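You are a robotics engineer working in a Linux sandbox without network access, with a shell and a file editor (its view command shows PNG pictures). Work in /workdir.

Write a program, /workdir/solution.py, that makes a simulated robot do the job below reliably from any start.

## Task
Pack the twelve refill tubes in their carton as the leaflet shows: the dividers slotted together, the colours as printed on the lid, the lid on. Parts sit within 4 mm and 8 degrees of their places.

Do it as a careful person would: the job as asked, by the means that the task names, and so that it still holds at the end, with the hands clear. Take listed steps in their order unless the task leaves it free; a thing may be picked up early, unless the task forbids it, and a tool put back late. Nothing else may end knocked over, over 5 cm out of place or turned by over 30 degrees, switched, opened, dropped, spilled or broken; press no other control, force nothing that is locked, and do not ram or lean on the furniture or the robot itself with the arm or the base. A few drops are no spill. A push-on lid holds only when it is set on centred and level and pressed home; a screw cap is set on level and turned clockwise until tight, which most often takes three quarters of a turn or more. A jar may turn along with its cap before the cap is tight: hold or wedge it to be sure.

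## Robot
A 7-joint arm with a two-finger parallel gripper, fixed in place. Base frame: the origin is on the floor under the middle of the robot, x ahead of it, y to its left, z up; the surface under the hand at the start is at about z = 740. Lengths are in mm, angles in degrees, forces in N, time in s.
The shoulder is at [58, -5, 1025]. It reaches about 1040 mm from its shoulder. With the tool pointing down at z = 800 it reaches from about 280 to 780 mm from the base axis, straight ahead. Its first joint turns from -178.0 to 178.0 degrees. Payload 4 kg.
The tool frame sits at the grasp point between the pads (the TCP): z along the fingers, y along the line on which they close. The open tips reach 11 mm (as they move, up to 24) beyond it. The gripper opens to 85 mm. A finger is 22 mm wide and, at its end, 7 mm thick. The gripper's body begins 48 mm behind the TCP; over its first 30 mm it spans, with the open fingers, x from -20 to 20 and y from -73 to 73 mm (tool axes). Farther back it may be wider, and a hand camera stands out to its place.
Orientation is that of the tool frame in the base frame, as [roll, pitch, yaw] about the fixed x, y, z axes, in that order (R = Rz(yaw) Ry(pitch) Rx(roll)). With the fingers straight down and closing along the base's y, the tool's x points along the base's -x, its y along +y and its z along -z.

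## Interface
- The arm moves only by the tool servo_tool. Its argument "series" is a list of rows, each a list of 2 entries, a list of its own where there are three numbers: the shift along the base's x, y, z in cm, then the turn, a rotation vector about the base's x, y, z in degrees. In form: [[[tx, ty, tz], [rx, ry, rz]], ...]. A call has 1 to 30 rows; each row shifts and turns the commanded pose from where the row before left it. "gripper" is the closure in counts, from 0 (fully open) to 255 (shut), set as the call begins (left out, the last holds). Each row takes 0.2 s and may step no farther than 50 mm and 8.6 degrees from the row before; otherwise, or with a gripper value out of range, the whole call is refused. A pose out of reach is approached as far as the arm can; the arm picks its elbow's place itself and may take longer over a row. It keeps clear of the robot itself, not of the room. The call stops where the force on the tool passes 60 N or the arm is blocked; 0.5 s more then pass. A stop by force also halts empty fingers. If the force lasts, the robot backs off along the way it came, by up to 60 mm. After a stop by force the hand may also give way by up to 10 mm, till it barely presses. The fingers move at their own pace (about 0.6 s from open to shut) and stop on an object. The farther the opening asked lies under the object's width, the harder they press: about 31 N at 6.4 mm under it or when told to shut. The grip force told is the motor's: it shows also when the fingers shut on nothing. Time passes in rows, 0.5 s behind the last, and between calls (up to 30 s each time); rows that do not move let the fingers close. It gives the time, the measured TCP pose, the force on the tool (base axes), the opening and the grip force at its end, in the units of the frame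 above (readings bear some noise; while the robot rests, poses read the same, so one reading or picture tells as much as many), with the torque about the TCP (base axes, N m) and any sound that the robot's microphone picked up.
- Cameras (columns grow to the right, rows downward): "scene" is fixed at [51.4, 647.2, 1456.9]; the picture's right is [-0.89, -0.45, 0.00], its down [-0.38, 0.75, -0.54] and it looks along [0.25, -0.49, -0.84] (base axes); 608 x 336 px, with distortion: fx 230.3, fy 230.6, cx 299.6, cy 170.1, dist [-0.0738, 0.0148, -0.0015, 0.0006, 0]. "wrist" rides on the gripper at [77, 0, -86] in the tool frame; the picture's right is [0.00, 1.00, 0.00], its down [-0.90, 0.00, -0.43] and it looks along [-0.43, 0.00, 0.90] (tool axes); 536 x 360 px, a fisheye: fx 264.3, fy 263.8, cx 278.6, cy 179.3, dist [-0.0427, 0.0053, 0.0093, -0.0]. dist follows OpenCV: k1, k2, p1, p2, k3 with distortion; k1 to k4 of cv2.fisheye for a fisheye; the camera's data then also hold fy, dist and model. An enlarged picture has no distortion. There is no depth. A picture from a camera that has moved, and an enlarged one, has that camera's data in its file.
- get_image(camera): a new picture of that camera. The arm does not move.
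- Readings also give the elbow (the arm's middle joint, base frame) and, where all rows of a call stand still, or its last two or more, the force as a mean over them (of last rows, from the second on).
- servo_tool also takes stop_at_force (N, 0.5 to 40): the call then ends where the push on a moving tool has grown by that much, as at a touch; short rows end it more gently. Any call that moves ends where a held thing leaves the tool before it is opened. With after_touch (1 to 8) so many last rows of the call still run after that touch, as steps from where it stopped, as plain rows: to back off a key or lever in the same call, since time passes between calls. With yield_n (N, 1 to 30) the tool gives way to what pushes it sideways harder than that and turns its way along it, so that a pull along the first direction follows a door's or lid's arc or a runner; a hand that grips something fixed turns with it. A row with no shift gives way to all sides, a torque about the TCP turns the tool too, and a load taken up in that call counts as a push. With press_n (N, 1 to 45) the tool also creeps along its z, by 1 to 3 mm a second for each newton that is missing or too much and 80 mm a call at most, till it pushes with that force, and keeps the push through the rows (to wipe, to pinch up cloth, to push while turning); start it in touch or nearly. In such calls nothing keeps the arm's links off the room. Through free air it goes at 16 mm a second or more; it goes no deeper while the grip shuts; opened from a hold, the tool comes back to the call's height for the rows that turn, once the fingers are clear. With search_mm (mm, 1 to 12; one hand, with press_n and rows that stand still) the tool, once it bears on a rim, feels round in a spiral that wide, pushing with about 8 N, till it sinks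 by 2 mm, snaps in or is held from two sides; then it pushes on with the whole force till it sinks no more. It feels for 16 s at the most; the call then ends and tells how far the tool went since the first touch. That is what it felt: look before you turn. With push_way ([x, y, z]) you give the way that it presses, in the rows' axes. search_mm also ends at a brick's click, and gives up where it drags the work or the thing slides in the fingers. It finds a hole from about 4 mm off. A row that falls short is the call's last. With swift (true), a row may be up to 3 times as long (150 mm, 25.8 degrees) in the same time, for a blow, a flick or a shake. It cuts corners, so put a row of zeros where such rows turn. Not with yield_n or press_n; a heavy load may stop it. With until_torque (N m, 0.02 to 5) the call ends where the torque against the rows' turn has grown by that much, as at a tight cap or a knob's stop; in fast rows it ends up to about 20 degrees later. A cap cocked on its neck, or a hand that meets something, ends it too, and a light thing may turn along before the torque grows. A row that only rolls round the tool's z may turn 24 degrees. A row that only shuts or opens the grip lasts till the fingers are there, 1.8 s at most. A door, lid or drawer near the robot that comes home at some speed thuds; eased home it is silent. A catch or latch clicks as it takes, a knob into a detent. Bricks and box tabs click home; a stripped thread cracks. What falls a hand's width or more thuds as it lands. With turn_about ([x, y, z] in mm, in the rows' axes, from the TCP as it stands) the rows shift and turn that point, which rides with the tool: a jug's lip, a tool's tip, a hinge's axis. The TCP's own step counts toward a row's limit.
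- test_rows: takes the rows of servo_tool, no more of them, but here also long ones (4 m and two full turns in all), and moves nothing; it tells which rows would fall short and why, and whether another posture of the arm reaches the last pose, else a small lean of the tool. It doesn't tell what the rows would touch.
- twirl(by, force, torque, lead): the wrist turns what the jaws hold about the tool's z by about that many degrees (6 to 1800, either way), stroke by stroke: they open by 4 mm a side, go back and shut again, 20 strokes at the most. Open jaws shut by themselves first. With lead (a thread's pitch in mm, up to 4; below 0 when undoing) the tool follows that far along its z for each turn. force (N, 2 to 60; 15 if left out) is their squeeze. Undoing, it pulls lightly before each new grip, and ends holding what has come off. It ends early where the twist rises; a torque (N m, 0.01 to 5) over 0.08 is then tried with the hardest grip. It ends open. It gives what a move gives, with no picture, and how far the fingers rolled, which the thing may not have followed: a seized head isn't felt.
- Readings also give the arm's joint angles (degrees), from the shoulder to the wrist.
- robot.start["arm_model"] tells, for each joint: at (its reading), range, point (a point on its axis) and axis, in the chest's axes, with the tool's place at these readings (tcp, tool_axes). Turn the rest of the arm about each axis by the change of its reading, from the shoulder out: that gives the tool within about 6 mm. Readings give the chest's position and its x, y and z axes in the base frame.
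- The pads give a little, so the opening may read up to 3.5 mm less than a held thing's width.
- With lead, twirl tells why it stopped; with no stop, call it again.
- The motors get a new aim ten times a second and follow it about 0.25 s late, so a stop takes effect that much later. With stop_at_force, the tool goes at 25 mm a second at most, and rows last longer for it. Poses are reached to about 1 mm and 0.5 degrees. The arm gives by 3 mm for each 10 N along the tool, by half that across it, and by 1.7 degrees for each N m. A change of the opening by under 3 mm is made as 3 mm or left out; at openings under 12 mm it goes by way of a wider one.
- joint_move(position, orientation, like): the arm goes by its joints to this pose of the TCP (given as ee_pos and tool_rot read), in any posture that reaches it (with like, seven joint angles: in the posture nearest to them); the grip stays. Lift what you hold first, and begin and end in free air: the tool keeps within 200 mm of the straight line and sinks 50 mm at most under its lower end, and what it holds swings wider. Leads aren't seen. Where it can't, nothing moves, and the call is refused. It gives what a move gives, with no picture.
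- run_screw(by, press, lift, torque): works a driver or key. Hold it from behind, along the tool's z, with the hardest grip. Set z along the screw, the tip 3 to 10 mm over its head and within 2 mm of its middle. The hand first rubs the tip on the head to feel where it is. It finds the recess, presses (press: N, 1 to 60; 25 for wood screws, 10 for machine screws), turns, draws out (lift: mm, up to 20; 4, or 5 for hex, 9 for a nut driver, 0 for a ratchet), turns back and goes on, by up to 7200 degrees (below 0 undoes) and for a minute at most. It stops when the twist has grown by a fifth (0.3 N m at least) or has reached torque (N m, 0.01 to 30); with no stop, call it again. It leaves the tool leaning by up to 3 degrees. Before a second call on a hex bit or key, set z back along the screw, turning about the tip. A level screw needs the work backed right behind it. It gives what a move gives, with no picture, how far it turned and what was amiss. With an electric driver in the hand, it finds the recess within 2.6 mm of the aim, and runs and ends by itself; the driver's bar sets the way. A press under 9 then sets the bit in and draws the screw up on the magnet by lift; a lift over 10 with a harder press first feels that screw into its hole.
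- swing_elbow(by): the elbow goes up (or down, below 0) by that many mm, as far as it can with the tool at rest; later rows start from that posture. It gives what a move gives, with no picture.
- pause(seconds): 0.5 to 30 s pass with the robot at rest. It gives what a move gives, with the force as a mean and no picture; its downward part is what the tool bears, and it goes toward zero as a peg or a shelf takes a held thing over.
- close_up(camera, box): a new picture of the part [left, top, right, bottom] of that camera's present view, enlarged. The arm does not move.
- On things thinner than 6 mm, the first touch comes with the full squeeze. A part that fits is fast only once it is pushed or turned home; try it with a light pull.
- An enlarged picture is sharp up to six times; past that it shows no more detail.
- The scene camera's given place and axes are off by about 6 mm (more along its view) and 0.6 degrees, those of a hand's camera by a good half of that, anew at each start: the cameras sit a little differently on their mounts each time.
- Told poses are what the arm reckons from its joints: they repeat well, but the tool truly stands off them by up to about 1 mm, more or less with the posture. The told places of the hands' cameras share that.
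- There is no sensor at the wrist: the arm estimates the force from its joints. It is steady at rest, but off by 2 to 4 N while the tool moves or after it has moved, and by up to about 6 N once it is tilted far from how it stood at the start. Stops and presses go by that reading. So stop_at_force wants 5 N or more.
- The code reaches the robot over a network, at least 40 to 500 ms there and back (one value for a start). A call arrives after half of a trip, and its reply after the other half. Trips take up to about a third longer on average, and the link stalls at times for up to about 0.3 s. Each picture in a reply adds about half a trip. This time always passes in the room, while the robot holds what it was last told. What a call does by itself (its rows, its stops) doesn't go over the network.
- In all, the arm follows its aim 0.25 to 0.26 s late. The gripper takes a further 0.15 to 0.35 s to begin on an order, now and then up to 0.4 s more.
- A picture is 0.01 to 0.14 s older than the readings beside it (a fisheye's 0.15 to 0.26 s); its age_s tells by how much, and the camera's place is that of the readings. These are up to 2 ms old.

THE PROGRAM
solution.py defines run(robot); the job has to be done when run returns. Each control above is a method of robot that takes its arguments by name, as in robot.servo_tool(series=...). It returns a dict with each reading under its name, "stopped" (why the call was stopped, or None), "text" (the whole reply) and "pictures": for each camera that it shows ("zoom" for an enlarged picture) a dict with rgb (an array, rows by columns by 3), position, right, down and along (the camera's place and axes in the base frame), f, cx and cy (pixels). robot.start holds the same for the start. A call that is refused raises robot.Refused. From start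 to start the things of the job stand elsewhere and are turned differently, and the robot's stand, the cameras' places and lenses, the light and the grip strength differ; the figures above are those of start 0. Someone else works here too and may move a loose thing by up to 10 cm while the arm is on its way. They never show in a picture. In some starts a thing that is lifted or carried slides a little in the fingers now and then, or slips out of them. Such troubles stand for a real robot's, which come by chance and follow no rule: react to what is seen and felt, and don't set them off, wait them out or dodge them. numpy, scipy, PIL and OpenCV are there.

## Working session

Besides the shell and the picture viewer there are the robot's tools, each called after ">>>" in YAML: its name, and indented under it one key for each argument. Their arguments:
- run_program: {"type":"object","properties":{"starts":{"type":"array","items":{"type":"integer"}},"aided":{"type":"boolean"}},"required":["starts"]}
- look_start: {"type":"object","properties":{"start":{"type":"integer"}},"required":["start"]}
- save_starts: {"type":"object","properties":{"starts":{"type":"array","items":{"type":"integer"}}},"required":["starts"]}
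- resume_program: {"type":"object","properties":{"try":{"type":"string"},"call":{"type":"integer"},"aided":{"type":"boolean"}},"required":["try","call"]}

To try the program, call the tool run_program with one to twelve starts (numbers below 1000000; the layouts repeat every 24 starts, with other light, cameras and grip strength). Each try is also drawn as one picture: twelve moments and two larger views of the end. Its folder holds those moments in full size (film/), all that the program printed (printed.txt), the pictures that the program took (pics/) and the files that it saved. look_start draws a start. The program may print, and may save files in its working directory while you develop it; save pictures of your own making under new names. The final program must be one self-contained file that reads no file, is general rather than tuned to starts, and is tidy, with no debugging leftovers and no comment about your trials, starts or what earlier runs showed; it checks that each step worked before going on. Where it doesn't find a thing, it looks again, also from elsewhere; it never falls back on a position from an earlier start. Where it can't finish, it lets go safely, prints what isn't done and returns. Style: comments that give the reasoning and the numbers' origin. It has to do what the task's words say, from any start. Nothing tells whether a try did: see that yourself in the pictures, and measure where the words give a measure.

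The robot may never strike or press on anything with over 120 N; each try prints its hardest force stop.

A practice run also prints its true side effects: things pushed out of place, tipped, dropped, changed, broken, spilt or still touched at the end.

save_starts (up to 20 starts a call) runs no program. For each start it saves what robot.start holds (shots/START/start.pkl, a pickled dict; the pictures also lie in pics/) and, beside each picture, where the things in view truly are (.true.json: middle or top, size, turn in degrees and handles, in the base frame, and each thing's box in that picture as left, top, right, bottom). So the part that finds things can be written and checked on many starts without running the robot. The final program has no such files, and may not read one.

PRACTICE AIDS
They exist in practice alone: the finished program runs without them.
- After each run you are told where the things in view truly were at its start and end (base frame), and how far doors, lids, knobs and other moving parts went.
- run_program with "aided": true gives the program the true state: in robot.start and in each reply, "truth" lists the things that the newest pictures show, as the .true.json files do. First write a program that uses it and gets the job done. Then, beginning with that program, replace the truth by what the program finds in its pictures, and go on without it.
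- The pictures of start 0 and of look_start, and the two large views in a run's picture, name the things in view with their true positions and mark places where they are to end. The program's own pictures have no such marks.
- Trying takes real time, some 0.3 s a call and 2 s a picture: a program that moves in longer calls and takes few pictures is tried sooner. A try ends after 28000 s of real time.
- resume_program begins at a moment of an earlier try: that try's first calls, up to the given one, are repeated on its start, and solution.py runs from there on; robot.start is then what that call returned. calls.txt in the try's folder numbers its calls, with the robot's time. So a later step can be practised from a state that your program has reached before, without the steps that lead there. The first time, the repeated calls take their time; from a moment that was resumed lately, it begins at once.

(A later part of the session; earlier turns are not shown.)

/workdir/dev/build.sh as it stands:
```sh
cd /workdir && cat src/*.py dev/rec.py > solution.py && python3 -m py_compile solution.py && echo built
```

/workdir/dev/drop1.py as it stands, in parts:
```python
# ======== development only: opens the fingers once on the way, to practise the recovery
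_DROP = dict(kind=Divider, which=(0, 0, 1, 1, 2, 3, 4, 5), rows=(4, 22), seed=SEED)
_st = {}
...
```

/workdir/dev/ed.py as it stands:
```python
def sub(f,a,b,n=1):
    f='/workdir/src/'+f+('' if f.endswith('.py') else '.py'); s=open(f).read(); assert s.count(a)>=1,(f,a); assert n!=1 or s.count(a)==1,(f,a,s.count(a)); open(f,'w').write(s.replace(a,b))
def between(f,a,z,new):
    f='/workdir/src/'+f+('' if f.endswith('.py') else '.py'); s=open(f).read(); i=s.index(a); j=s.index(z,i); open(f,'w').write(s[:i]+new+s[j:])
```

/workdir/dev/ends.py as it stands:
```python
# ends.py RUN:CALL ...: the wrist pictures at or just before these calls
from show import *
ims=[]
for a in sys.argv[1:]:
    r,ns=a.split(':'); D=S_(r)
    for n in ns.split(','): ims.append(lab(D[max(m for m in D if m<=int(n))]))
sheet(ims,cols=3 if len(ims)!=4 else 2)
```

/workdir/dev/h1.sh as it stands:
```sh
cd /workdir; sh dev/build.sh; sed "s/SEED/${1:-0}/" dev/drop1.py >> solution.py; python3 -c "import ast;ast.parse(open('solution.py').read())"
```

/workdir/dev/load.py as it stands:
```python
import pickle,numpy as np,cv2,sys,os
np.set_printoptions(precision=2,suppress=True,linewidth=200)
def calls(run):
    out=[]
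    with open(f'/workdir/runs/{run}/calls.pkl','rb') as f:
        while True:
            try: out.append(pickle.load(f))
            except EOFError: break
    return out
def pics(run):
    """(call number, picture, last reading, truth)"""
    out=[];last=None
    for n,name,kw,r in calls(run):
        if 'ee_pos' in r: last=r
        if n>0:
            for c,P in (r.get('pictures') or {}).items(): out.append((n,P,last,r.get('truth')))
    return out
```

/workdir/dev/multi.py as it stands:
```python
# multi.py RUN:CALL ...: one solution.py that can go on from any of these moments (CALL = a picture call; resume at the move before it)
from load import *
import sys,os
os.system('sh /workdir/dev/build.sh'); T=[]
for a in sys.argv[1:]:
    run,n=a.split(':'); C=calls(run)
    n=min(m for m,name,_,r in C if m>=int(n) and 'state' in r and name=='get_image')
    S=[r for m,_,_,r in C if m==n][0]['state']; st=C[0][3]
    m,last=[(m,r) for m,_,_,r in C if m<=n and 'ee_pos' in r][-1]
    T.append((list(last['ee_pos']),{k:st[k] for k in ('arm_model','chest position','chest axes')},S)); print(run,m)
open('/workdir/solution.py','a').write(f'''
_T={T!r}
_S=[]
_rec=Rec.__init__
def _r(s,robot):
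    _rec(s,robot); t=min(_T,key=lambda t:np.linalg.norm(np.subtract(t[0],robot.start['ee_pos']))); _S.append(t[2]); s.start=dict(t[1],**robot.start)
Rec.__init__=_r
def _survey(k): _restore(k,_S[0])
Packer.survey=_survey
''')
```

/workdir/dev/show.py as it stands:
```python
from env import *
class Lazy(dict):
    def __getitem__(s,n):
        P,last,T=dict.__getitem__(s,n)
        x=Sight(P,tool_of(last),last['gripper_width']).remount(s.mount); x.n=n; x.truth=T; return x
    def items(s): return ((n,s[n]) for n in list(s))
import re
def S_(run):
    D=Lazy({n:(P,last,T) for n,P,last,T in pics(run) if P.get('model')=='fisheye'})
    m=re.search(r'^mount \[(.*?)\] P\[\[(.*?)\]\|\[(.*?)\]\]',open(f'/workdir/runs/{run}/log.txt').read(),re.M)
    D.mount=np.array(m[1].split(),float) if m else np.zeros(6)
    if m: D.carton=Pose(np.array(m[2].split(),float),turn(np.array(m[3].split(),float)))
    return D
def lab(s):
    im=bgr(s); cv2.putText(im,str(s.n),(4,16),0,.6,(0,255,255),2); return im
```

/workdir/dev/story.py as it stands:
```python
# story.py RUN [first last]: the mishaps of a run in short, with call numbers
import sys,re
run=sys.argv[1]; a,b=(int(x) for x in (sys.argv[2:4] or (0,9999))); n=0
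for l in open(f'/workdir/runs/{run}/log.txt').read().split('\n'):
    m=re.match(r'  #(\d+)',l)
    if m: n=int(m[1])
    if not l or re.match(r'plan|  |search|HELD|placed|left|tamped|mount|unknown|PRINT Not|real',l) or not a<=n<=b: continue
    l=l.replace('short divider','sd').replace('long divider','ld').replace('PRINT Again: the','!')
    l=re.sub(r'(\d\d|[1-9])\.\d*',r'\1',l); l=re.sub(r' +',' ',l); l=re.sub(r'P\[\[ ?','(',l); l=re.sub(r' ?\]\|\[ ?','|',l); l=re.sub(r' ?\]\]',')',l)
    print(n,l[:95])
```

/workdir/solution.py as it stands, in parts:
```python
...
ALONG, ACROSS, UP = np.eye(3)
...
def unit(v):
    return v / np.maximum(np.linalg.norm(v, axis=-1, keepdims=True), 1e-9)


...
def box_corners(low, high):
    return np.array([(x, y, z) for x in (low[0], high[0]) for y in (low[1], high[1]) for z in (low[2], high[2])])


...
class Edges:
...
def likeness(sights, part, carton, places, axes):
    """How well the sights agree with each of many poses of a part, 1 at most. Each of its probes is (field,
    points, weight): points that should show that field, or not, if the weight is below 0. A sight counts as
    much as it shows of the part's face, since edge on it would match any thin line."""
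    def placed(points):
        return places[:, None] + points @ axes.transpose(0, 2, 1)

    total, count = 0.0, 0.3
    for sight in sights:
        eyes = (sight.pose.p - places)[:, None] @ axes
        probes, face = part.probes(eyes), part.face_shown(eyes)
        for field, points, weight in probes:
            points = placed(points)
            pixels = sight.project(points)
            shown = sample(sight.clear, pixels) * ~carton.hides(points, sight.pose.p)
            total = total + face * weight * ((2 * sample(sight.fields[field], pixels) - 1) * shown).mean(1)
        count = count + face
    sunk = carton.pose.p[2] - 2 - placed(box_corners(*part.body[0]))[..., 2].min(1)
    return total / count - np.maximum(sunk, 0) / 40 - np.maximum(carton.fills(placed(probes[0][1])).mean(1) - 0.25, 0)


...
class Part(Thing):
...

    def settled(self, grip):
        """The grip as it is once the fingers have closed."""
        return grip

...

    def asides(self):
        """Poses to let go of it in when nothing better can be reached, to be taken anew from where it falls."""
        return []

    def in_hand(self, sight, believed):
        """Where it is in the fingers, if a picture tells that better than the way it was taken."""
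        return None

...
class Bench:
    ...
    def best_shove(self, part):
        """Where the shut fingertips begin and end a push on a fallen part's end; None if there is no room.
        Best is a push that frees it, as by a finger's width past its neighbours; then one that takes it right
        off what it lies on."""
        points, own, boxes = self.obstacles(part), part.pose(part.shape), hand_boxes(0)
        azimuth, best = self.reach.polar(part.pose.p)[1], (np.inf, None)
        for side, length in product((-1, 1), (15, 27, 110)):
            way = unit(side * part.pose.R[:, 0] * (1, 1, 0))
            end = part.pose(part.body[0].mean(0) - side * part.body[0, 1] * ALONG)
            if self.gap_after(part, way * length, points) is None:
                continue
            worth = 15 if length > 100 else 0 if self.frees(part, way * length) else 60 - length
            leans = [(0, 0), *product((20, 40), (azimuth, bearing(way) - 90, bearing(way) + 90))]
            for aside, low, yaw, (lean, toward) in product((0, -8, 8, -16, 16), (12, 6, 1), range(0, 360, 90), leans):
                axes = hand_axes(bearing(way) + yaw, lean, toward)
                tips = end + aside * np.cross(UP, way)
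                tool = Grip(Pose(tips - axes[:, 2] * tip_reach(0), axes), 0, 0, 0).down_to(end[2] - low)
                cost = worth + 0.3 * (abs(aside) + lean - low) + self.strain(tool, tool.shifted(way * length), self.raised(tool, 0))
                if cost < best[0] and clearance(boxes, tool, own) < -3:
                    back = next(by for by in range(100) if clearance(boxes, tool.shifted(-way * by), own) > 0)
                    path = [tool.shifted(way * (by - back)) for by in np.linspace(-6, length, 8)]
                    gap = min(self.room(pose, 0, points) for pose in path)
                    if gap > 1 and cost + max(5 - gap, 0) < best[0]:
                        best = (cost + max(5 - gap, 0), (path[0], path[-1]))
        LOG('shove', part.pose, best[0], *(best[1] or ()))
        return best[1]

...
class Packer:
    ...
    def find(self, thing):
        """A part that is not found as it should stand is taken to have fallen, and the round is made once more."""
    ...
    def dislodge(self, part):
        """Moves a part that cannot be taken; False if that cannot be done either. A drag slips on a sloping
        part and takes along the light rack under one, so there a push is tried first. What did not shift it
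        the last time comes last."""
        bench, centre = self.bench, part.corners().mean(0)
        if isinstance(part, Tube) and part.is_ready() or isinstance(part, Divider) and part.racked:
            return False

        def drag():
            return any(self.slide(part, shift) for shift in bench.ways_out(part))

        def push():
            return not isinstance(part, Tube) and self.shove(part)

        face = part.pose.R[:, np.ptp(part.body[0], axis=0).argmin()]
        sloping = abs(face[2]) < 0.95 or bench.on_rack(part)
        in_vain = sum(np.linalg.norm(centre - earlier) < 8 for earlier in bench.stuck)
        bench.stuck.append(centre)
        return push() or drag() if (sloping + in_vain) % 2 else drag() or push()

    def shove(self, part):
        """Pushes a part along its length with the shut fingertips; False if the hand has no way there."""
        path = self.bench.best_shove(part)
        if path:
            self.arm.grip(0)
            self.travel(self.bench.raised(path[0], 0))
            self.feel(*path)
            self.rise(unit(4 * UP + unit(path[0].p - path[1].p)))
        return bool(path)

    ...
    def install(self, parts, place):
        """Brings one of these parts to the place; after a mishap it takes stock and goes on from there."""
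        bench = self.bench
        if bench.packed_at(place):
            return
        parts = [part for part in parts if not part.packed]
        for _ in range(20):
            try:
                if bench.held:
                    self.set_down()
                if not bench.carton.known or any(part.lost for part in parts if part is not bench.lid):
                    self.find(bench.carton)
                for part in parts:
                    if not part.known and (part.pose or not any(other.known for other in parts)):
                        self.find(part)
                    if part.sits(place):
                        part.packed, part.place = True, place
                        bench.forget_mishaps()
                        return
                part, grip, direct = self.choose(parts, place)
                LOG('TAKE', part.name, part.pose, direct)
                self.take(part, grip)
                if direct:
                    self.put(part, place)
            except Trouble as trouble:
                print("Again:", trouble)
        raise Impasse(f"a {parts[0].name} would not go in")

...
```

```bash
cd /workdir/dev; for s in 112 121 122 123; do echo "== $s"; python3 story.py 058_start$s | grep -v 'has left' | grep -v 'TAKE .* tube.*True\|in hand\|inspect' | cut -c1-135 | head -60; done
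```

```text
== 112
20 TAKE sd (139 497 790|0. 0. 41) True
36 TAKE sd (117 521 790|0. 0. 41) True
52 TAKE sd (96 545 790|0. 0. 41) True
68 TAKE sd (75 569 790|0. 0. 41) True
84 TAKE sd (53 593 790|0. 0. 41) True
100 TAKE ld (130 652 790|0. 0. -41) True
318 TAKE lid (196 734 767|0. 0. 137) True
326 DROP lid
328 ! lid slipped out of the fingers
334 hunt lid (381 606 797|-37 10 -31) 0.34
341 hunt lid (380 606 798|14 49 140) 0.44
341 fallen (381 607 796|14 49 140) [12 22 30 31 18 13 13 12 0 0 12 17] [17 22 36 36 19 13 13 13 2 1
341 shove (381 607 797|14 49 140) 12 (514 513 798|173 -49 0.) (416 575 798|173 -49 0.)
347 ! lid could not be taken where it lay
353 hunt lid (297 671 796|13 49 142) 0.35
359 hunt lid (296 672 797|13 48 142) 0.40
359 fallen (297 672 796|13 49 142) [12 12 20 20 18 15 12 12 0 0 10 21] [12 13 24 24 20 16 12 12 3 0
359 shove (297 672 797|13 49 142) 11 (444 575 798|156 89 0.) (344 634 798|156 89 0.)
365 ! lid could not be taken where it lay
371 hunt lid (195 672 798|-41 2 -6) 0.42
378 hunt lid (196 672 798|-40 2 -6) 0.48
378 fallen (195 672 796|-40 2 -6) [12 12 0 0 12 18 12 12 24 22 12 12] [12 14 1 1 13 19 12 12 27 26 
378 shove (195 672 797|3 59 162) 11 (19 685 799|134 119 0.) (134 671 799|134 119 0.)
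384 ! lid could not be taken where it lay
390 hunt lid (286 654 797|-38 4 -11) 0.44
396 hunt lid (287 654 796|6 55 158) 0.46
396 fallen (287 654 796|6 54 158) [12 17 30 29 19 16 24 12 0 0 15 12] [12 17 32 33 20 16 24 12 0 2 
396 shove (287 654 796|6 54 158) 11 (114 685 798|140 112 0.) (227 659 798|140 112 0.)
402 ! lid could not be taken where it lay
408 hunt lid (371 609 798|13 49 143) 0.41
414 hunt lid (373 608 796|14 49 143) 0.44
414 fallen (372 609 796|13 49 143) [16 21 33 34 21 16 12 12 0 0 12 16] [17 22 36 36 22 16 13 12 2 1
414 shove (372 609 796|13 49 143) 11 (509 521 798|174 -46 0.) (408 579 798|174 -46 0.)
420 ! lid could not be taken where it lay
426 hunt lid (285 668 796|13 50 144) 0.36
433 hunt lid (284 669 796|-37 9 -27) 0.46
433 fallen (283 669 795|-37 9 -27) [21 12 0 0 12 12 12 14 20 20 12 12] [24 13 0 3 12 12 12 16 24 24
433 shove (283 669 796|12 50 144) 11 (435 578 798|154 92 0.) (332 633 798|154 92 0.)
439 ! lid could not be taken where it lay
445 hunt lid (175 631 796|5 -56 -159) 0.60
451 hunt lid (176 632 796|-38 -3 10) 0.54
451 fallen (175 632 796|-38 -3 10) [24 24 6 5 27 30 24 24 19 28 24 23] [24 24 6 5 28 31 24 24 23 30
451 TAKE lid (175 632 797|5 -56 -160) True
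475 PRINT Packed.
475 PRINT 8 lines; []
== 121
20 TAKE sd (37 634 790|0. 0. 39) True
36 TAKE sd (17 659 790|0. 0. 39) True
52 TAKE sd (-2 684 790|0. 0. 39) True
68 TAKE sd (-23 709 790|0. 0. 39) True
84 TAKE sd (-43 734 790|0. 0. 39) True
100 TAKE ld (95 766 790|0. 0. -42) True
318 TAKE lid (160 854 767|0. 0. 137) True
327 DROP lid
329 ! lid slipped out of the fingers
335 hunt lid (341 686 796|-37 10 -32) 0.33
341 hunt lid (344 684 797|-37 11 -32) 0.30
341 fallen (343 685 797|-37 11 -32) [ 0 0 0 0 12 12 12 17 15 12 12 12] [ 0 0 0 2 12 12 12 21 18 12 
341 shove (343 685 797|14 48 139) 17 (479 575 802|-146 -78 -22) (382 639 802|-146 -78 -22)
347 ! lid could not be taken where it lay
354 hunt lid (239 722 798|-39 8 -22) 0.34
360 hunt lid (240 721 799|-39 8 -22) 0.37
360 fallen (238 723 797|-39 7 -22) [ 0 0 0 0 8 12 0 2 11 12 12 12] [ 0 0 0 0 8 12 0 2 12 12 12 12] 
360 shove (238 723 798|10 54 147) 17 (41 790 802|-138 -90 -21) (147 744 802|-138 -90 -21)
366 ! lid could not be taken where it lay
372 hunt lid (295 697 799|-38 6 -17) 0.31
378 hunt lid (293 699 796|-37 6 -18) 0.36
378 fallen (293 699 797|-37 6 -18) [12 9 0 0 8 12 12 18 20 24 18 12] [12 9 0 0 8 12 12 18 24 24 18 
378 shove (293 699 797|8 52 153) 17 (483 616 801|-135 -97 -23) (373 654 801|-135 -97 -23)
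384 ! lid could not be taken where it lay
390 hunt lid (238 720 798|11 55 147) 0.35
397 hunt lid (238 720 799|-40 8 -21) 0.36
397 fallen (238 720 797|-39 8 -22) [ 0 0 0 0 10 12 3 6 11 12 12 12] [ 0 0 0 0 10 12 3 6 12 12 12 12
397 SLIDE lid [ -6 -29 0. ] [ -6 -29 0. ] (225 687 854|-135 -108 -12) (array([ -0.28, -10 , 0. ]), 
405 ! lid could not be taken where it lay
411 hunt lid (244 732 797|9 52 151) 0.36
417 hunt lid (246 731 797|9 52 151) 0.36
417 fallen (245 732 796|9 52 151) [12 12 12 11 6 7 7 6 0 0 0 0] [12 12 12 14 6 7 7 6 0 0 0 0] 0.88
417 shove (245 732 797|9 52 151) 17 (44 789 801|-136 -94 -22) (153 749 801|-136 -94 -22)
423 ! lid could not be taken where it lay
429 hunt lid (297 711 797|-38 5 -15) 0.35
435 hunt lid (299 712 796|7 54 155) 0.35
435 fallen (298 711 797|8 54 156) [12 12 14 12 12 12 0 0 0 0 1 4] [12 12 15 12 12 12 0 0 0 0 1 4] 0
435 shove (298 711 799|8 54 156) 17 (95 751 805|-132 -100 -23) (207 719 805|-132 -100 -23)
441 ! lid could not be taken where it lay
448 hunt lid (352 669 798|-38 7 -20) 0.36
454 hunt lid (354 669 796|-38 7 -21) 0.37
454 fallen (352 670 796|-37 7 -21) [12 12 0 0 10 12 12 17 24 24 21 12] [12 12 1 0 10 12 12 17 24 24
454 shove (352 670 797|10 51 150) 17 (537 578 801|-138 -93 -24) (430 621 801|-138 -93 -24)
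460 ! lid could not be taken where it lay
466 hunt lid (294 687 796|-38 8 -24) 0.40
472 hunt lid (294 686 797|-38 8 -23) 0.37
472 fallen (294 687 796|-37 8 -23) [11 10 0 0 12 12 17 24 24 23 15 12] [12 13 0 2 12 12 17 24 24 24
472 shove (294 687 797|11 51 147) 17 (98 758 801|-139 -89 -22) (203 710 801|-139 -89 -22)
478 ! lid could not be taken where it lay
484 hunt lid (347 669 796|-38 6 -18) 0.35
490 hunt lid (347 668 797|7 53 152) 0.34
490 fallen (348 668 797|8 52 152) [13 20 24 24 16 12 12 9 0 0 12 12] [13 20 24 24 16 12 12 10 0 2 1
490 SLIDE lid [-32 -62 0. ] [-32 -62 0. ] (337 637 851|153 93 0.) (array([0., 0., 0.]), 62)
498 ! lid could not be taken where it lay
504 hunt lid (315 607 797|-37 6 -17) 0.51
511 hunt lid (313 607 797|8 52 153) 0.51
511 fallen (313 607 797|8 53 153) [24 24 31 32 24 24 24 22 0 2 23 24] [24 24 31 32 24 24 24 25 3 3 
511 shove (313 607 800|8 53 153) 29 (144 656 801|146 104 0.) (175 645 801|146 104 0.)
516 ! lid could not be taken where it lay
522 hunt lid (318 605 797|-38 6 -18) 0.50
== 122
20 TAKE sd (151 533 789|0. 0. 61) True
36 TAKE sd (123 548 789|0. 0. 61) True
52 TAKE sd (94 564 789|0. 0. 61) True
68 TAKE sd (66 579 789|0. 0. 61) True
84 TAKE sd (38 594 789|0. 0. 61) True
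104 TAKE ld (167 665 789|0. 0. -61) True
331 SLIDE red tube [-3 -2 0. ] [-3 -2 0. ] (430 532 827|170 53 -4) (array([0., 3, 0.]), 34)
338 SLIDE blue tube [-1 -2 0. ] [-1 -2 0. ] (388 512 827|156 85 -4) (array([0., 3, 0.]), 57)
351 TAKE lid (309 787 766|0. 0. 133) True
362 DROP lid
364 ! lid slipped out of the fingers
428 PRINT Stopped: the carton was not found
430 PRINT 3 lines; ['Stopped: the carton was not found']
== 123
0 way fault [2, 3, 3, 3, 3, 3, 3, 3, 3, 3, 3, 3, 3, 3, 3, 3, 3, 3, 3, 3]
21 TAKE sd (49 528 788|0. 0. 54) True
37 TAKE sd (23 547 788|0. 0. 54) True
53 TAKE sd (-3 566 788|0. 0. 54) True
69 TAKE sd (-29 584 788|0. 0. 54) True
85 TAKE sd (-55 603 788|0. 0. 54) True
88 ! sd was not where it had been seen
90 TAKE sd (-51 601 788|0. 0. 53) True
105 TAKE ld (91 642 788|0. 0. -43) True
164 ! yellow tube slipped out of the fingers
176 hunt yellow tube (537 441 758|-88 40 95) 0.53
182 hunt yellow tube (538 440 758|-100 31 84) 0.61
182 fallen (536 440 753|-98 28 79) [45 20 31] [50 56 39] 0.52
186 hunt yellow tube (537 442 761|-88 33 92) 0.55
192 hunt yellow tube (536 441 759|-95 25 86) 0.62
192 fallen (536 441 753|-98 33 82) [46 21 30] [50 54 39] 0.53
194 hunt yellow tube (538 441 759|-97 32 82) 0.58
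200 hunt yellow tube (536 441 760|-94 26 88) 0.64
200 fallen (536 441 753|-99 28 79) [44 22 29] [49 56 39] 0.50
202 hunt yellow tube (535 439 765|-101 29 83) 0.51
208 hunt yellow tube (537 441 760|-93 25 91) 0.62
208 fallen (536 441 754|-99 28 78) [44 18 28] [49 56 39] 0.53
210 hunt yellow tube (537 440 761|-94 30 89) 0.53
216 hunt yellow tube (537 441 759|-94 26 87) 0.62
216 fallen (536 441 753|-98 28 78) [46 21 30] [49 54 39] 0.52
218 hunt yellow tube (535 443 759|-84 40 105) 0.45
225 hunt yellow tube (536 441 760|-96 26 87) 0.62
225 fallen (536 441 754|-99 23 75) [47 21 30] [51 53 39] 0.48
227 hunt yellow tube (535 443 759|-83 41 103) 0.34
233 hunt yellow tube (537 441 760|-96 26 87) 0.62
233 fallen (536 441 754|-99 32 81) [46 19 26] [51 53 39] 0.57
235 hunt yellow tube (533 443 763|-85 61 122) 0.28
241 hunt yellow tube (537 441 759|-95 25 87) 0.62
241 fallen (536 441 754|-87 82 114) [45 18 32] [51 53 39] 0.46
243 hunt yellow tube (519 450 773|5 151 -11) 0.46
249 hunt yellow tube (537 441 759|-97 23 87) 0.62
249 fallen (536 441 753|-99 23 74) [43 18 27] [50 48 38] 0.44
251 hunt yellow tube (541 462 756|82 64 -83) 0.18
253 hunt yellow tube (551 -119 757|-21 91 52) 0.21
256 hunt yellow tube (551 -119 757|-22 91 52) 0.21
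258 hunt yellow tube (547 -115 758|-16 94 53) 0.17
260 hunt yellow tube (514 450 769|2 126 -9) 0.37
267 hunt yellow tube (537 441 759|-99 25 83) 0.62
267 fallen (536 441 753|-100 25 75) [43 19 26] [48 50 39] 0.44
269 hunt yellow tube (517 451 772|12 144 -13) 0.41
275 hunt yellow tube (537 441 758|-97 25 86) 0.60
275 fallen (536 441 754|-98 24 76) [43 16 31] [48 47 39] 0.50
277 hunt yellow tube (512 449 770|11 133 -5) 0.39
283 hunt yellow tube (537 440 759|-96 24 88) 0.60
283 fallen (536 441 753|-98 42 88) [43 16 26] [50 50 39] 0.61
292 ! yellow tube slipped out of the fingers
310 hunt yellow tube (537 441 759|-94 26 87) 0.63
316 hunt yellow tube (536 441 759|-94 26 87) 0.62
316 fallen (536 441 753|-99 32 81) [46 20 27] [51 53 39] 0.54
320 hunt yellow tube (538 441 759|-102 39 83) 0.64
326 hunt yellow tube (537 442 759|-94 27 87) 0.62
326 fallen (536 441 753|-99 31 81) [46 22 27] [50 54 39] 0.52
328 hunt yellow tube (538 441 757|-99 30 85) 0.64
335 hunt yellow tube (536 441 759|-94 25 86) 0.63
335 fallen (536 441 753|-99 28 79) [44 21 30] [49 56 39] 0.51
```

```bash
cd /workdir; awk '/#283 /,/#294 /' runs/058_start123/log.txt | grep -v '^  fit\|^hunt' | cut -c1-190 | head -30; cd dev; python3 story.py 058_start123 | grep -v 'has left\|hunt\|in hand\|inspect' | awk '$1>335' | cut -c1-140 | head -30; python3 ends.py 058_start123:178,180,182,287,294,296
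```

```text
  #283 get_image wrist
fallen P[[536.2 441.  753.5]|[-98.6  42.2  88.1]] [43 16 26] [50 50 39] 0.61
plan yellow tube P[[523.2 306.1 768.9]|[0. 0. 0.]] 11.6 [  0. -10.   0.] [-3.53 -2.04 25.11]
TAKE yellow tube P[[523.2 306.1 768.9]|[0. 0. 0.]] True
  #284 servo 1 grip=112 t641 458.8 460.1 923.0 | -179 0 124 F -2 -1 0 w 47.5 g0 q 38 49 -25 57 19 77 64 
  #285 servo 16  t644 519.8 305.1 860.0 | 179 -9 29 F -1 0 0 w 47.5 g0 q 32 37 -1 91 2 41 -6 
  #286 get_image wrist
  #287 servo 2  t646 520.3 302.3 860.0 | 179 -9 30 F -1 0 -1 w 47.5 g0 q 32 36 -1 91 2 41 -5 
  #288 servo 18 stop=8 t650 518.8 302.5 793.1 | -179 -10 30 F -2 0 -1 w 47.5 g0 q 32 43 -1 95 2 31 -5 
  #289 get_image wrist
  #290 servo 1 grip=255 t652 518.8 302.7 793.6 | -179 -10 30 F -2 0 -1 w 31.5 g39 q 32 42 -1 95 2 31 -5 
  #291 servo 10  t655 518.7 302.2 896.1 | -179 -10 29 F -2 -1 -1 w 31.5 g38 q 31 33 -2 89 2 46 -5 
  #292 servo 24  t657 468.3 335.2 895.7 | -179 -10 59 F -1 -2 0 w 16.3 g2 q 28 32 -13 93 5 45 17 heard: thud | stopped in row 5: the held thing left the tool; the commanded pose is now the m
PRINT Again: the yellow tube slipped out of the fingers
  #293 servo 8  t659 270.8 328.6 1022.0 | -179 -2 57 F -1 -2 0 w 0.00 g31 q 43 11 -16 98 3 67 -3 
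  #294 get_image wrist
343 fallen (536 441 753|-99 32 81) [45 21 30] [51 53 39] 0.57
351 fallen (536 441 753|-99 41 87) [45 19 29] [50 52 39] 0.69
351 TAKE yellow tube (496 326 768|0. 0. 0.) True
368 TAKE yellow tube (478 262 768|0. 0. 0.) True
384 TAKE blue tube (518 413 768|0. 0. 0.) True
400 TAKE red tube (340 234 768|0. 0. 0.) True
416 TAKE red tube (447 68 768|0. 0. 0.) True
434 TAKE blue tube (599 186 768|0. 0. 0.) True
463 fallen (536 441 753|-97 53 94) [34 33 28] [40 53 38] 0.81
463 TAKE yellow tube (536 441 757|-43 -86 -41) False
470 SET DOWN yellow tube (436 402 768|0. 0. -30) 0.00
475 ! yellow tube slipped out of the fingers
493 fallen (520 362 753|26 87 -14) [51 33 40] [54 52 42] 0.81
493 TAKE yellow tube (520 362 755|113 -26 112) False
500 SET DOWN yellow tube (376 282 768|0. 0. 80) 0.00
507 TAKE yellow tube (511 183 768|0. 0. 0.) True
524 TAKE yellow tube (376 279 768|0. 0. 0.) True
540 TAKE red tube (524 -25 768|0. 0. 0.) True
556 TAKE blue tube (608 108 768|0. 0. 0.) True
578 TAKE lid (190 770 765|0. 0. 120) True
588 DROP lid
590 ! lid slipped out of the fingers
602 fallen (256 414 835|0. 0.2 60) [15 24 18 21 30 19 7 16 14 17 25 16] [18 24 22 24 35 24 13 23 21
602 TAKE lid (256 414 835|-0.2 0. -120) True
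622 PRINT Packed.
622 PRINT 6 lines; []
```

View /workdir/tmp/a.png

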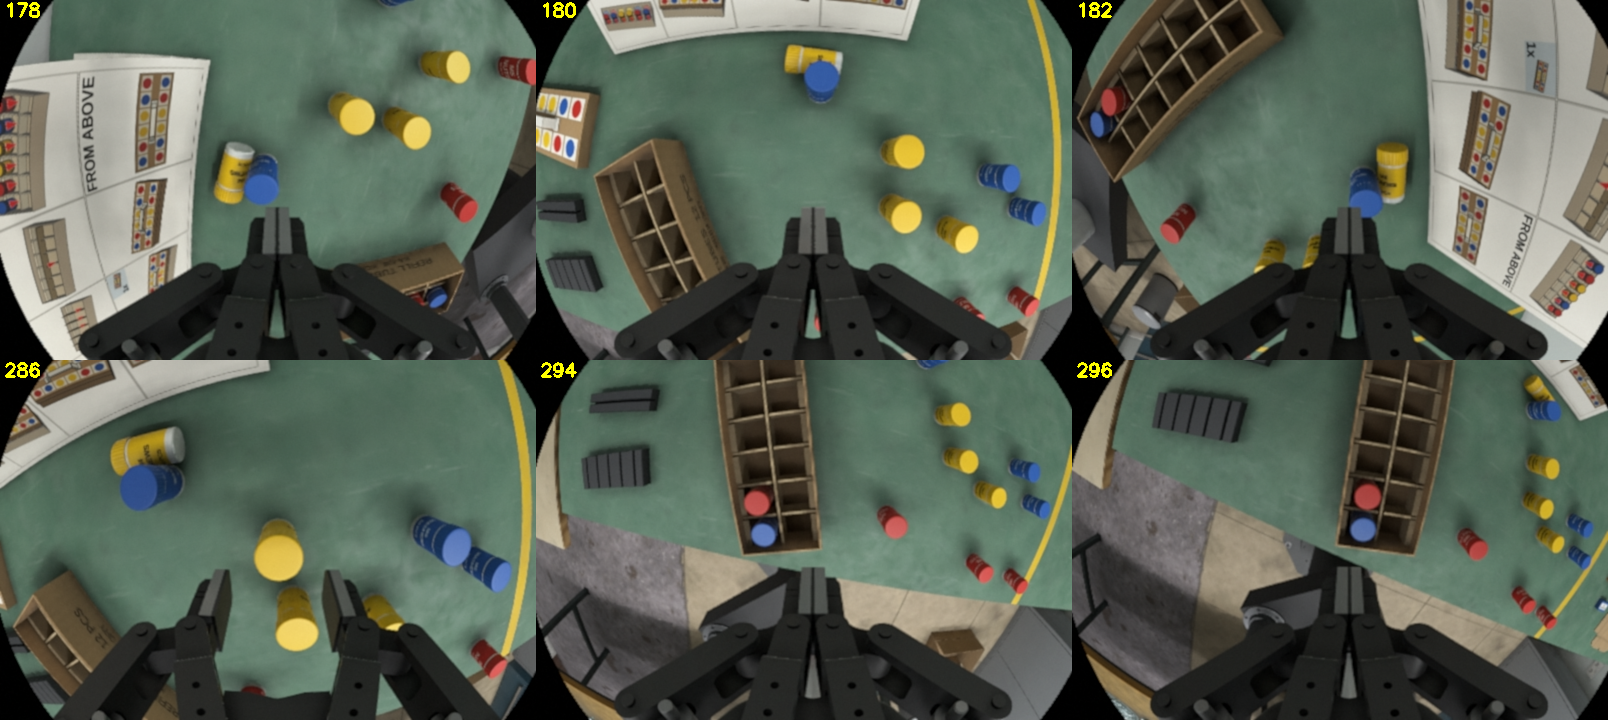

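```bash
cd /workdir/dev; python3 - <<'E'
from ed import *
sub('f_fit','''    sunk = carton.pose.p[2] - 2 - placed(box_corners(*part.body[0]))[..., 2].min(1)
''','''    sunk = carton.pose.p[2] - 2 - places[:, 2] - (axes[:, 2] @ part.shape.T).min(1)
''')
sub('j_bench','''        for side, length in product((-1, 1), (15, 27, 110)):
            way = unit(side * part.pose.R[:, 0] * (1, 1, 0))
            end = part.pose(part.body[0].mean(0) - side * part.body[0, 1] * ALONG)
''','''        for axis, length in part.pushes():
            way = unit(part.pose.R @ axis * (1, 1, 0))
            end = part.pose(part.body[0].mean(0) - axis * part.body[0, 1])
''')
sub('j_bench',"a push on a fallen part's end;","a push on a fallen part;")
sub('k_job','''        def push():
            return not isinstance(part, Tube) and self.shove(part)

''','')
sub('k_job','return push() or drag() if (sloping + in_vain) % 2 else drag() or push()','return self.shove(part) or drag() if (sloping + in_vain) % 2 else drag() or self.shove(part)')
sub('k_job','Pushes a part along its length with','Pushes a part with')
sub('k_job','''                if not bench.carton.known or any(part.lost for part in parts if part is not bench.lid):
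                    self.find(bench.carton)
''','''                # A falling part may have shifted the carton; a fallen lid may hide it, and is taken up first.
                if bench.lid not in parts and (not bench.carton.known or any(part.lost for part in parts)):
                    self.find(bench.carton)
''')
sub('i_parts','''    def asides(self):
        """Poses to let go''','''    def pushes(self):
        """Ways to push it once it has fallen, as (one of its own axes, how far)."""
        return []

    def asides(self):
        """Poses to let go''')
sub('i_parts','''    def settled(self, grip):
        """Held by the faces''','''    def pushes(self):
        return product((-ALONG, ALONG), (15, 27, 110))

    def settled(self, grip):
        """Held by the faces''')
sub('i_parts','''    def in_hand(self, sight, believed):
        """It may have slid, and its bar''','''    def pushes(self):
        """Downhill, off what it leans on."""
        return [(axis, 45) for axis in (ALONG, -ALONG, ACROSS, -ACROSS) if self.pose.R[2] @ axis < -0.15]

    def in_hand(self, sight, believed):
        """It may have slid, and its bar''')
E
python3 multi.py 058_start112:328 058_start121:329 058_start122:364 049_start111:359; echo "Packer.inspect = lambda k: []" >> ../solution.py
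```

```text
built
058_start112 329
058_start121 330
058_start122 365
049_start111 360
```

>>> resume_program:
  try: "058_start112"
  call: 329
  aided: true

```text
start 112: the program ran to its end; ended at 720 s after 51 calls; force stops 0; side effects: none; picture: runs/059_start112/film.png
truly, at the start (base frame, mm): tube carton middle [375.0, 481.0, 775.0], turned -46.0 degrees; short divider middle [54.0, 593.0, 770.0], turned 42.0 degrees; short divider middle [75.0, 569.0, 770.0], turned 42.0 degrees; short divider middle [97.0, 545.0, 770.0], turned 42.0 degrees; short divider middle [118.0, 521.0, 770.0], turned 42.0 degrees; short divider middle [139.0, 497.0, 770.0], turned 42.0 degrees; long divider middle [131.0, 652.0, 770.0], turned -42.0 degrees; red refill tube middle [645.0, 237.0, 770.0], turned -66.0 degrees; blue refill tube middle [782.0, 315.0, 770.0], turned -132.0 degrees; yellow refill tube middle [578.0, 407.0, 770.0], turned -174.0 degrees; yellow refill tube middle [329.0, 315.0, 770.0], turned 90.0 degrees; red refill tube middle [562.0, 15.0, 770.0], turned -152.0 degrees; blue refill tube middle [514.0, 492.0, 770.0], turned -52.0 degrees; blue refill tube middle [286.0, 366.0, 770.0], turned 101.0 degrees; red refill tube middle [697.0, 206.0, 770.0], turned 142.0 degrees; yellow refill tube middle [560.0, 166.0, 770.0], turned -125.0 degrees
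truly, at the end (base frame, mm): tube carton middle [377.0, 481.0, 775.0], turned -46.0 degrees; tube carton lid middle [378.0, 481.0, 812.0], turned -46.0 degrees; leaflet middle [588.0, 630.0, 873.0], turned -46.0 degrees; short divider holder middle [97.0, 544.0, 752.0], turned 41.0 degrees; long divider holder middle [131.0, 653.0, 752.0], turned -42.0 degrees
Again: the lid could not be taken where it lay
Packed.
```

>>> resume_program:
  try: "058_start121"
  call: 330
  aided: true

```text
start 121: the program ran to its end; ended at 708 s after 52 calls; force stops 0; side effects: none; picture: runs/060_start121/film.png
truly, at the start (base frame, mm): tube carton middle [350.0, 545.0, 775.0], turned -42.0 degrees; short divider middle [-44.0, 734.0, 770.0], turned 39.0 degrees; short divider middle [-24.0, 709.0, 770.0], turned 39.0 degrees; short divider middle [-4.0, 684.0, 770.0], turned 39.0 degrees; short divider middle [17.0, 660.0, 770.0], turned 39.0 degrees; short divider middle [37.0, 635.0, 770.0], turned 39.0 degrees; long divider middle [94.0, 766.0, 770.0], turned -43.0 degrees; red refill tube middle [357.0, 687.0, 770.0], turned -10.0 degrees; blue refill tube middle [643.0, 442.0, 770.0], turned 38.0 degrees; yellow refill tube middle [333.0, 420.0, 770.0], turned -151.0 degrees; yellow refill tube middle [534.0, 501.0, 770.0], turned 7.0 degrees; red refill tube middle [698.0, 312.0, 770.0], turned -7.0 degrees; blue refill tube middle [181.0, 541.0, 770.0], turned -157.0 degrees; blue refill tube middle [234.0, 414.0, 770.0], turned 69.0 degrees; red refill tube middle [301.0, 342.0, 770.0], turned 154.0 degrees; yellow refill tube middle [621.0, 212.0, 770.0], turned -41.0 degrees
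truly, at the end (base frame, mm): tube carton lid middle [354.0, 546.0, 812.0], turned 138.0 degrees; leaflet middle [490.0, 825.0, 873.0], turned -55.0 degrees; long divider holder middle [94.0, 766.0, 752.0], turned -43.0 degrees; short divider holder middle [-2.0, 682.0, 752.0], turned 39.0 degrees
Again: the lid could not be taken where it lay
Packed.
```

>>> resume_program:
  try: "058_start122"
  call: 365
  aided: true

```text
start 122: the program ran to its end; ended at 722 s after 40 calls; force stops 0; side effects: none; picture: runs/061_start122/film.png
truly, at the start (base frame, mm): tube carton middle [337.0, 457.0, 775.0], turned -153.0 degrees; short divider middle [38.0, 594.0, 770.0], turned 62.0 degrees; short divider middle [66.0, 579.0, 770.0], turned 62.0 degrees; short divider middle [94.0, 564.0, 770.0], turned 62.0 degrees; short divider middle [123.0, 549.0, 770.0], turned 62.0 degrees; short divider middle [151.0, 534.0, 770.0], turned 62.0 degrees; long divider middle [167.0, 666.0, 770.0], turned -61.0 degrees; red refill tube middle [540.0, 82.0, 770.0], turned -49.0 degrees; blue refill tube middle [642.0, 224.0, 770.0], turned 83.0 degrees; yellow refill tube middle [601.0, 10.0, 770.0], turned 14.0 degrees; yellow refill tube middle [616.0, 300.0, 770.0], turned -100.0 degrees; red refill tube middle [559.0, 151.0, 770.0], turned 19.0 degrees; blue refill tube middle [652.0, 374.0, 770.0], turned -129.0 degrees; blue refill tube middle [434.0, 294.0, 770.0], turned -87.0 degrees; red refill tube middle [373.0, 254.0, 770.0], turned -25.0 degrees; yellow refill tube middle [714.0, 303.0, 770.0], turned -60.0 degrees
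truly, at the end (base frame, mm): tube carton middle [338.0, 460.0, 775.0], turned -152.0 degrees; tube carton lid middle [338.0, 460.0, 812.0], turned -152.0 degrees; short divider holder middle [96.0, 563.0, 752.0], turned 61.0 degrees; long divider holder middle [168.0, 667.0, 752.0], turned -61.0 degrees; leaflet middle [675.0, 616.0, 873.0], turned -53.0 degrees
Packed.
```

```bash
cd /workdir; sh dev/h1.sh 11; sed -i 's/_DROP = dict(kind=Divider, which=(0, 0, 1, 1, 2, 3, 4, 5), rows=(4, 22)/_DROP = dict(kind=Tube, which=(0, 0, 1, 2, 4, 6, 8, 10), rows=(6, 26)/' solution.py; grep -n '^_DROP' solution.py
```

```text
built
2452:_DROP = dict(kind=Tube, which=(0, 0, 1, 2, 4, 6, 8, 10), rows=(6, 26), seed=11)
```

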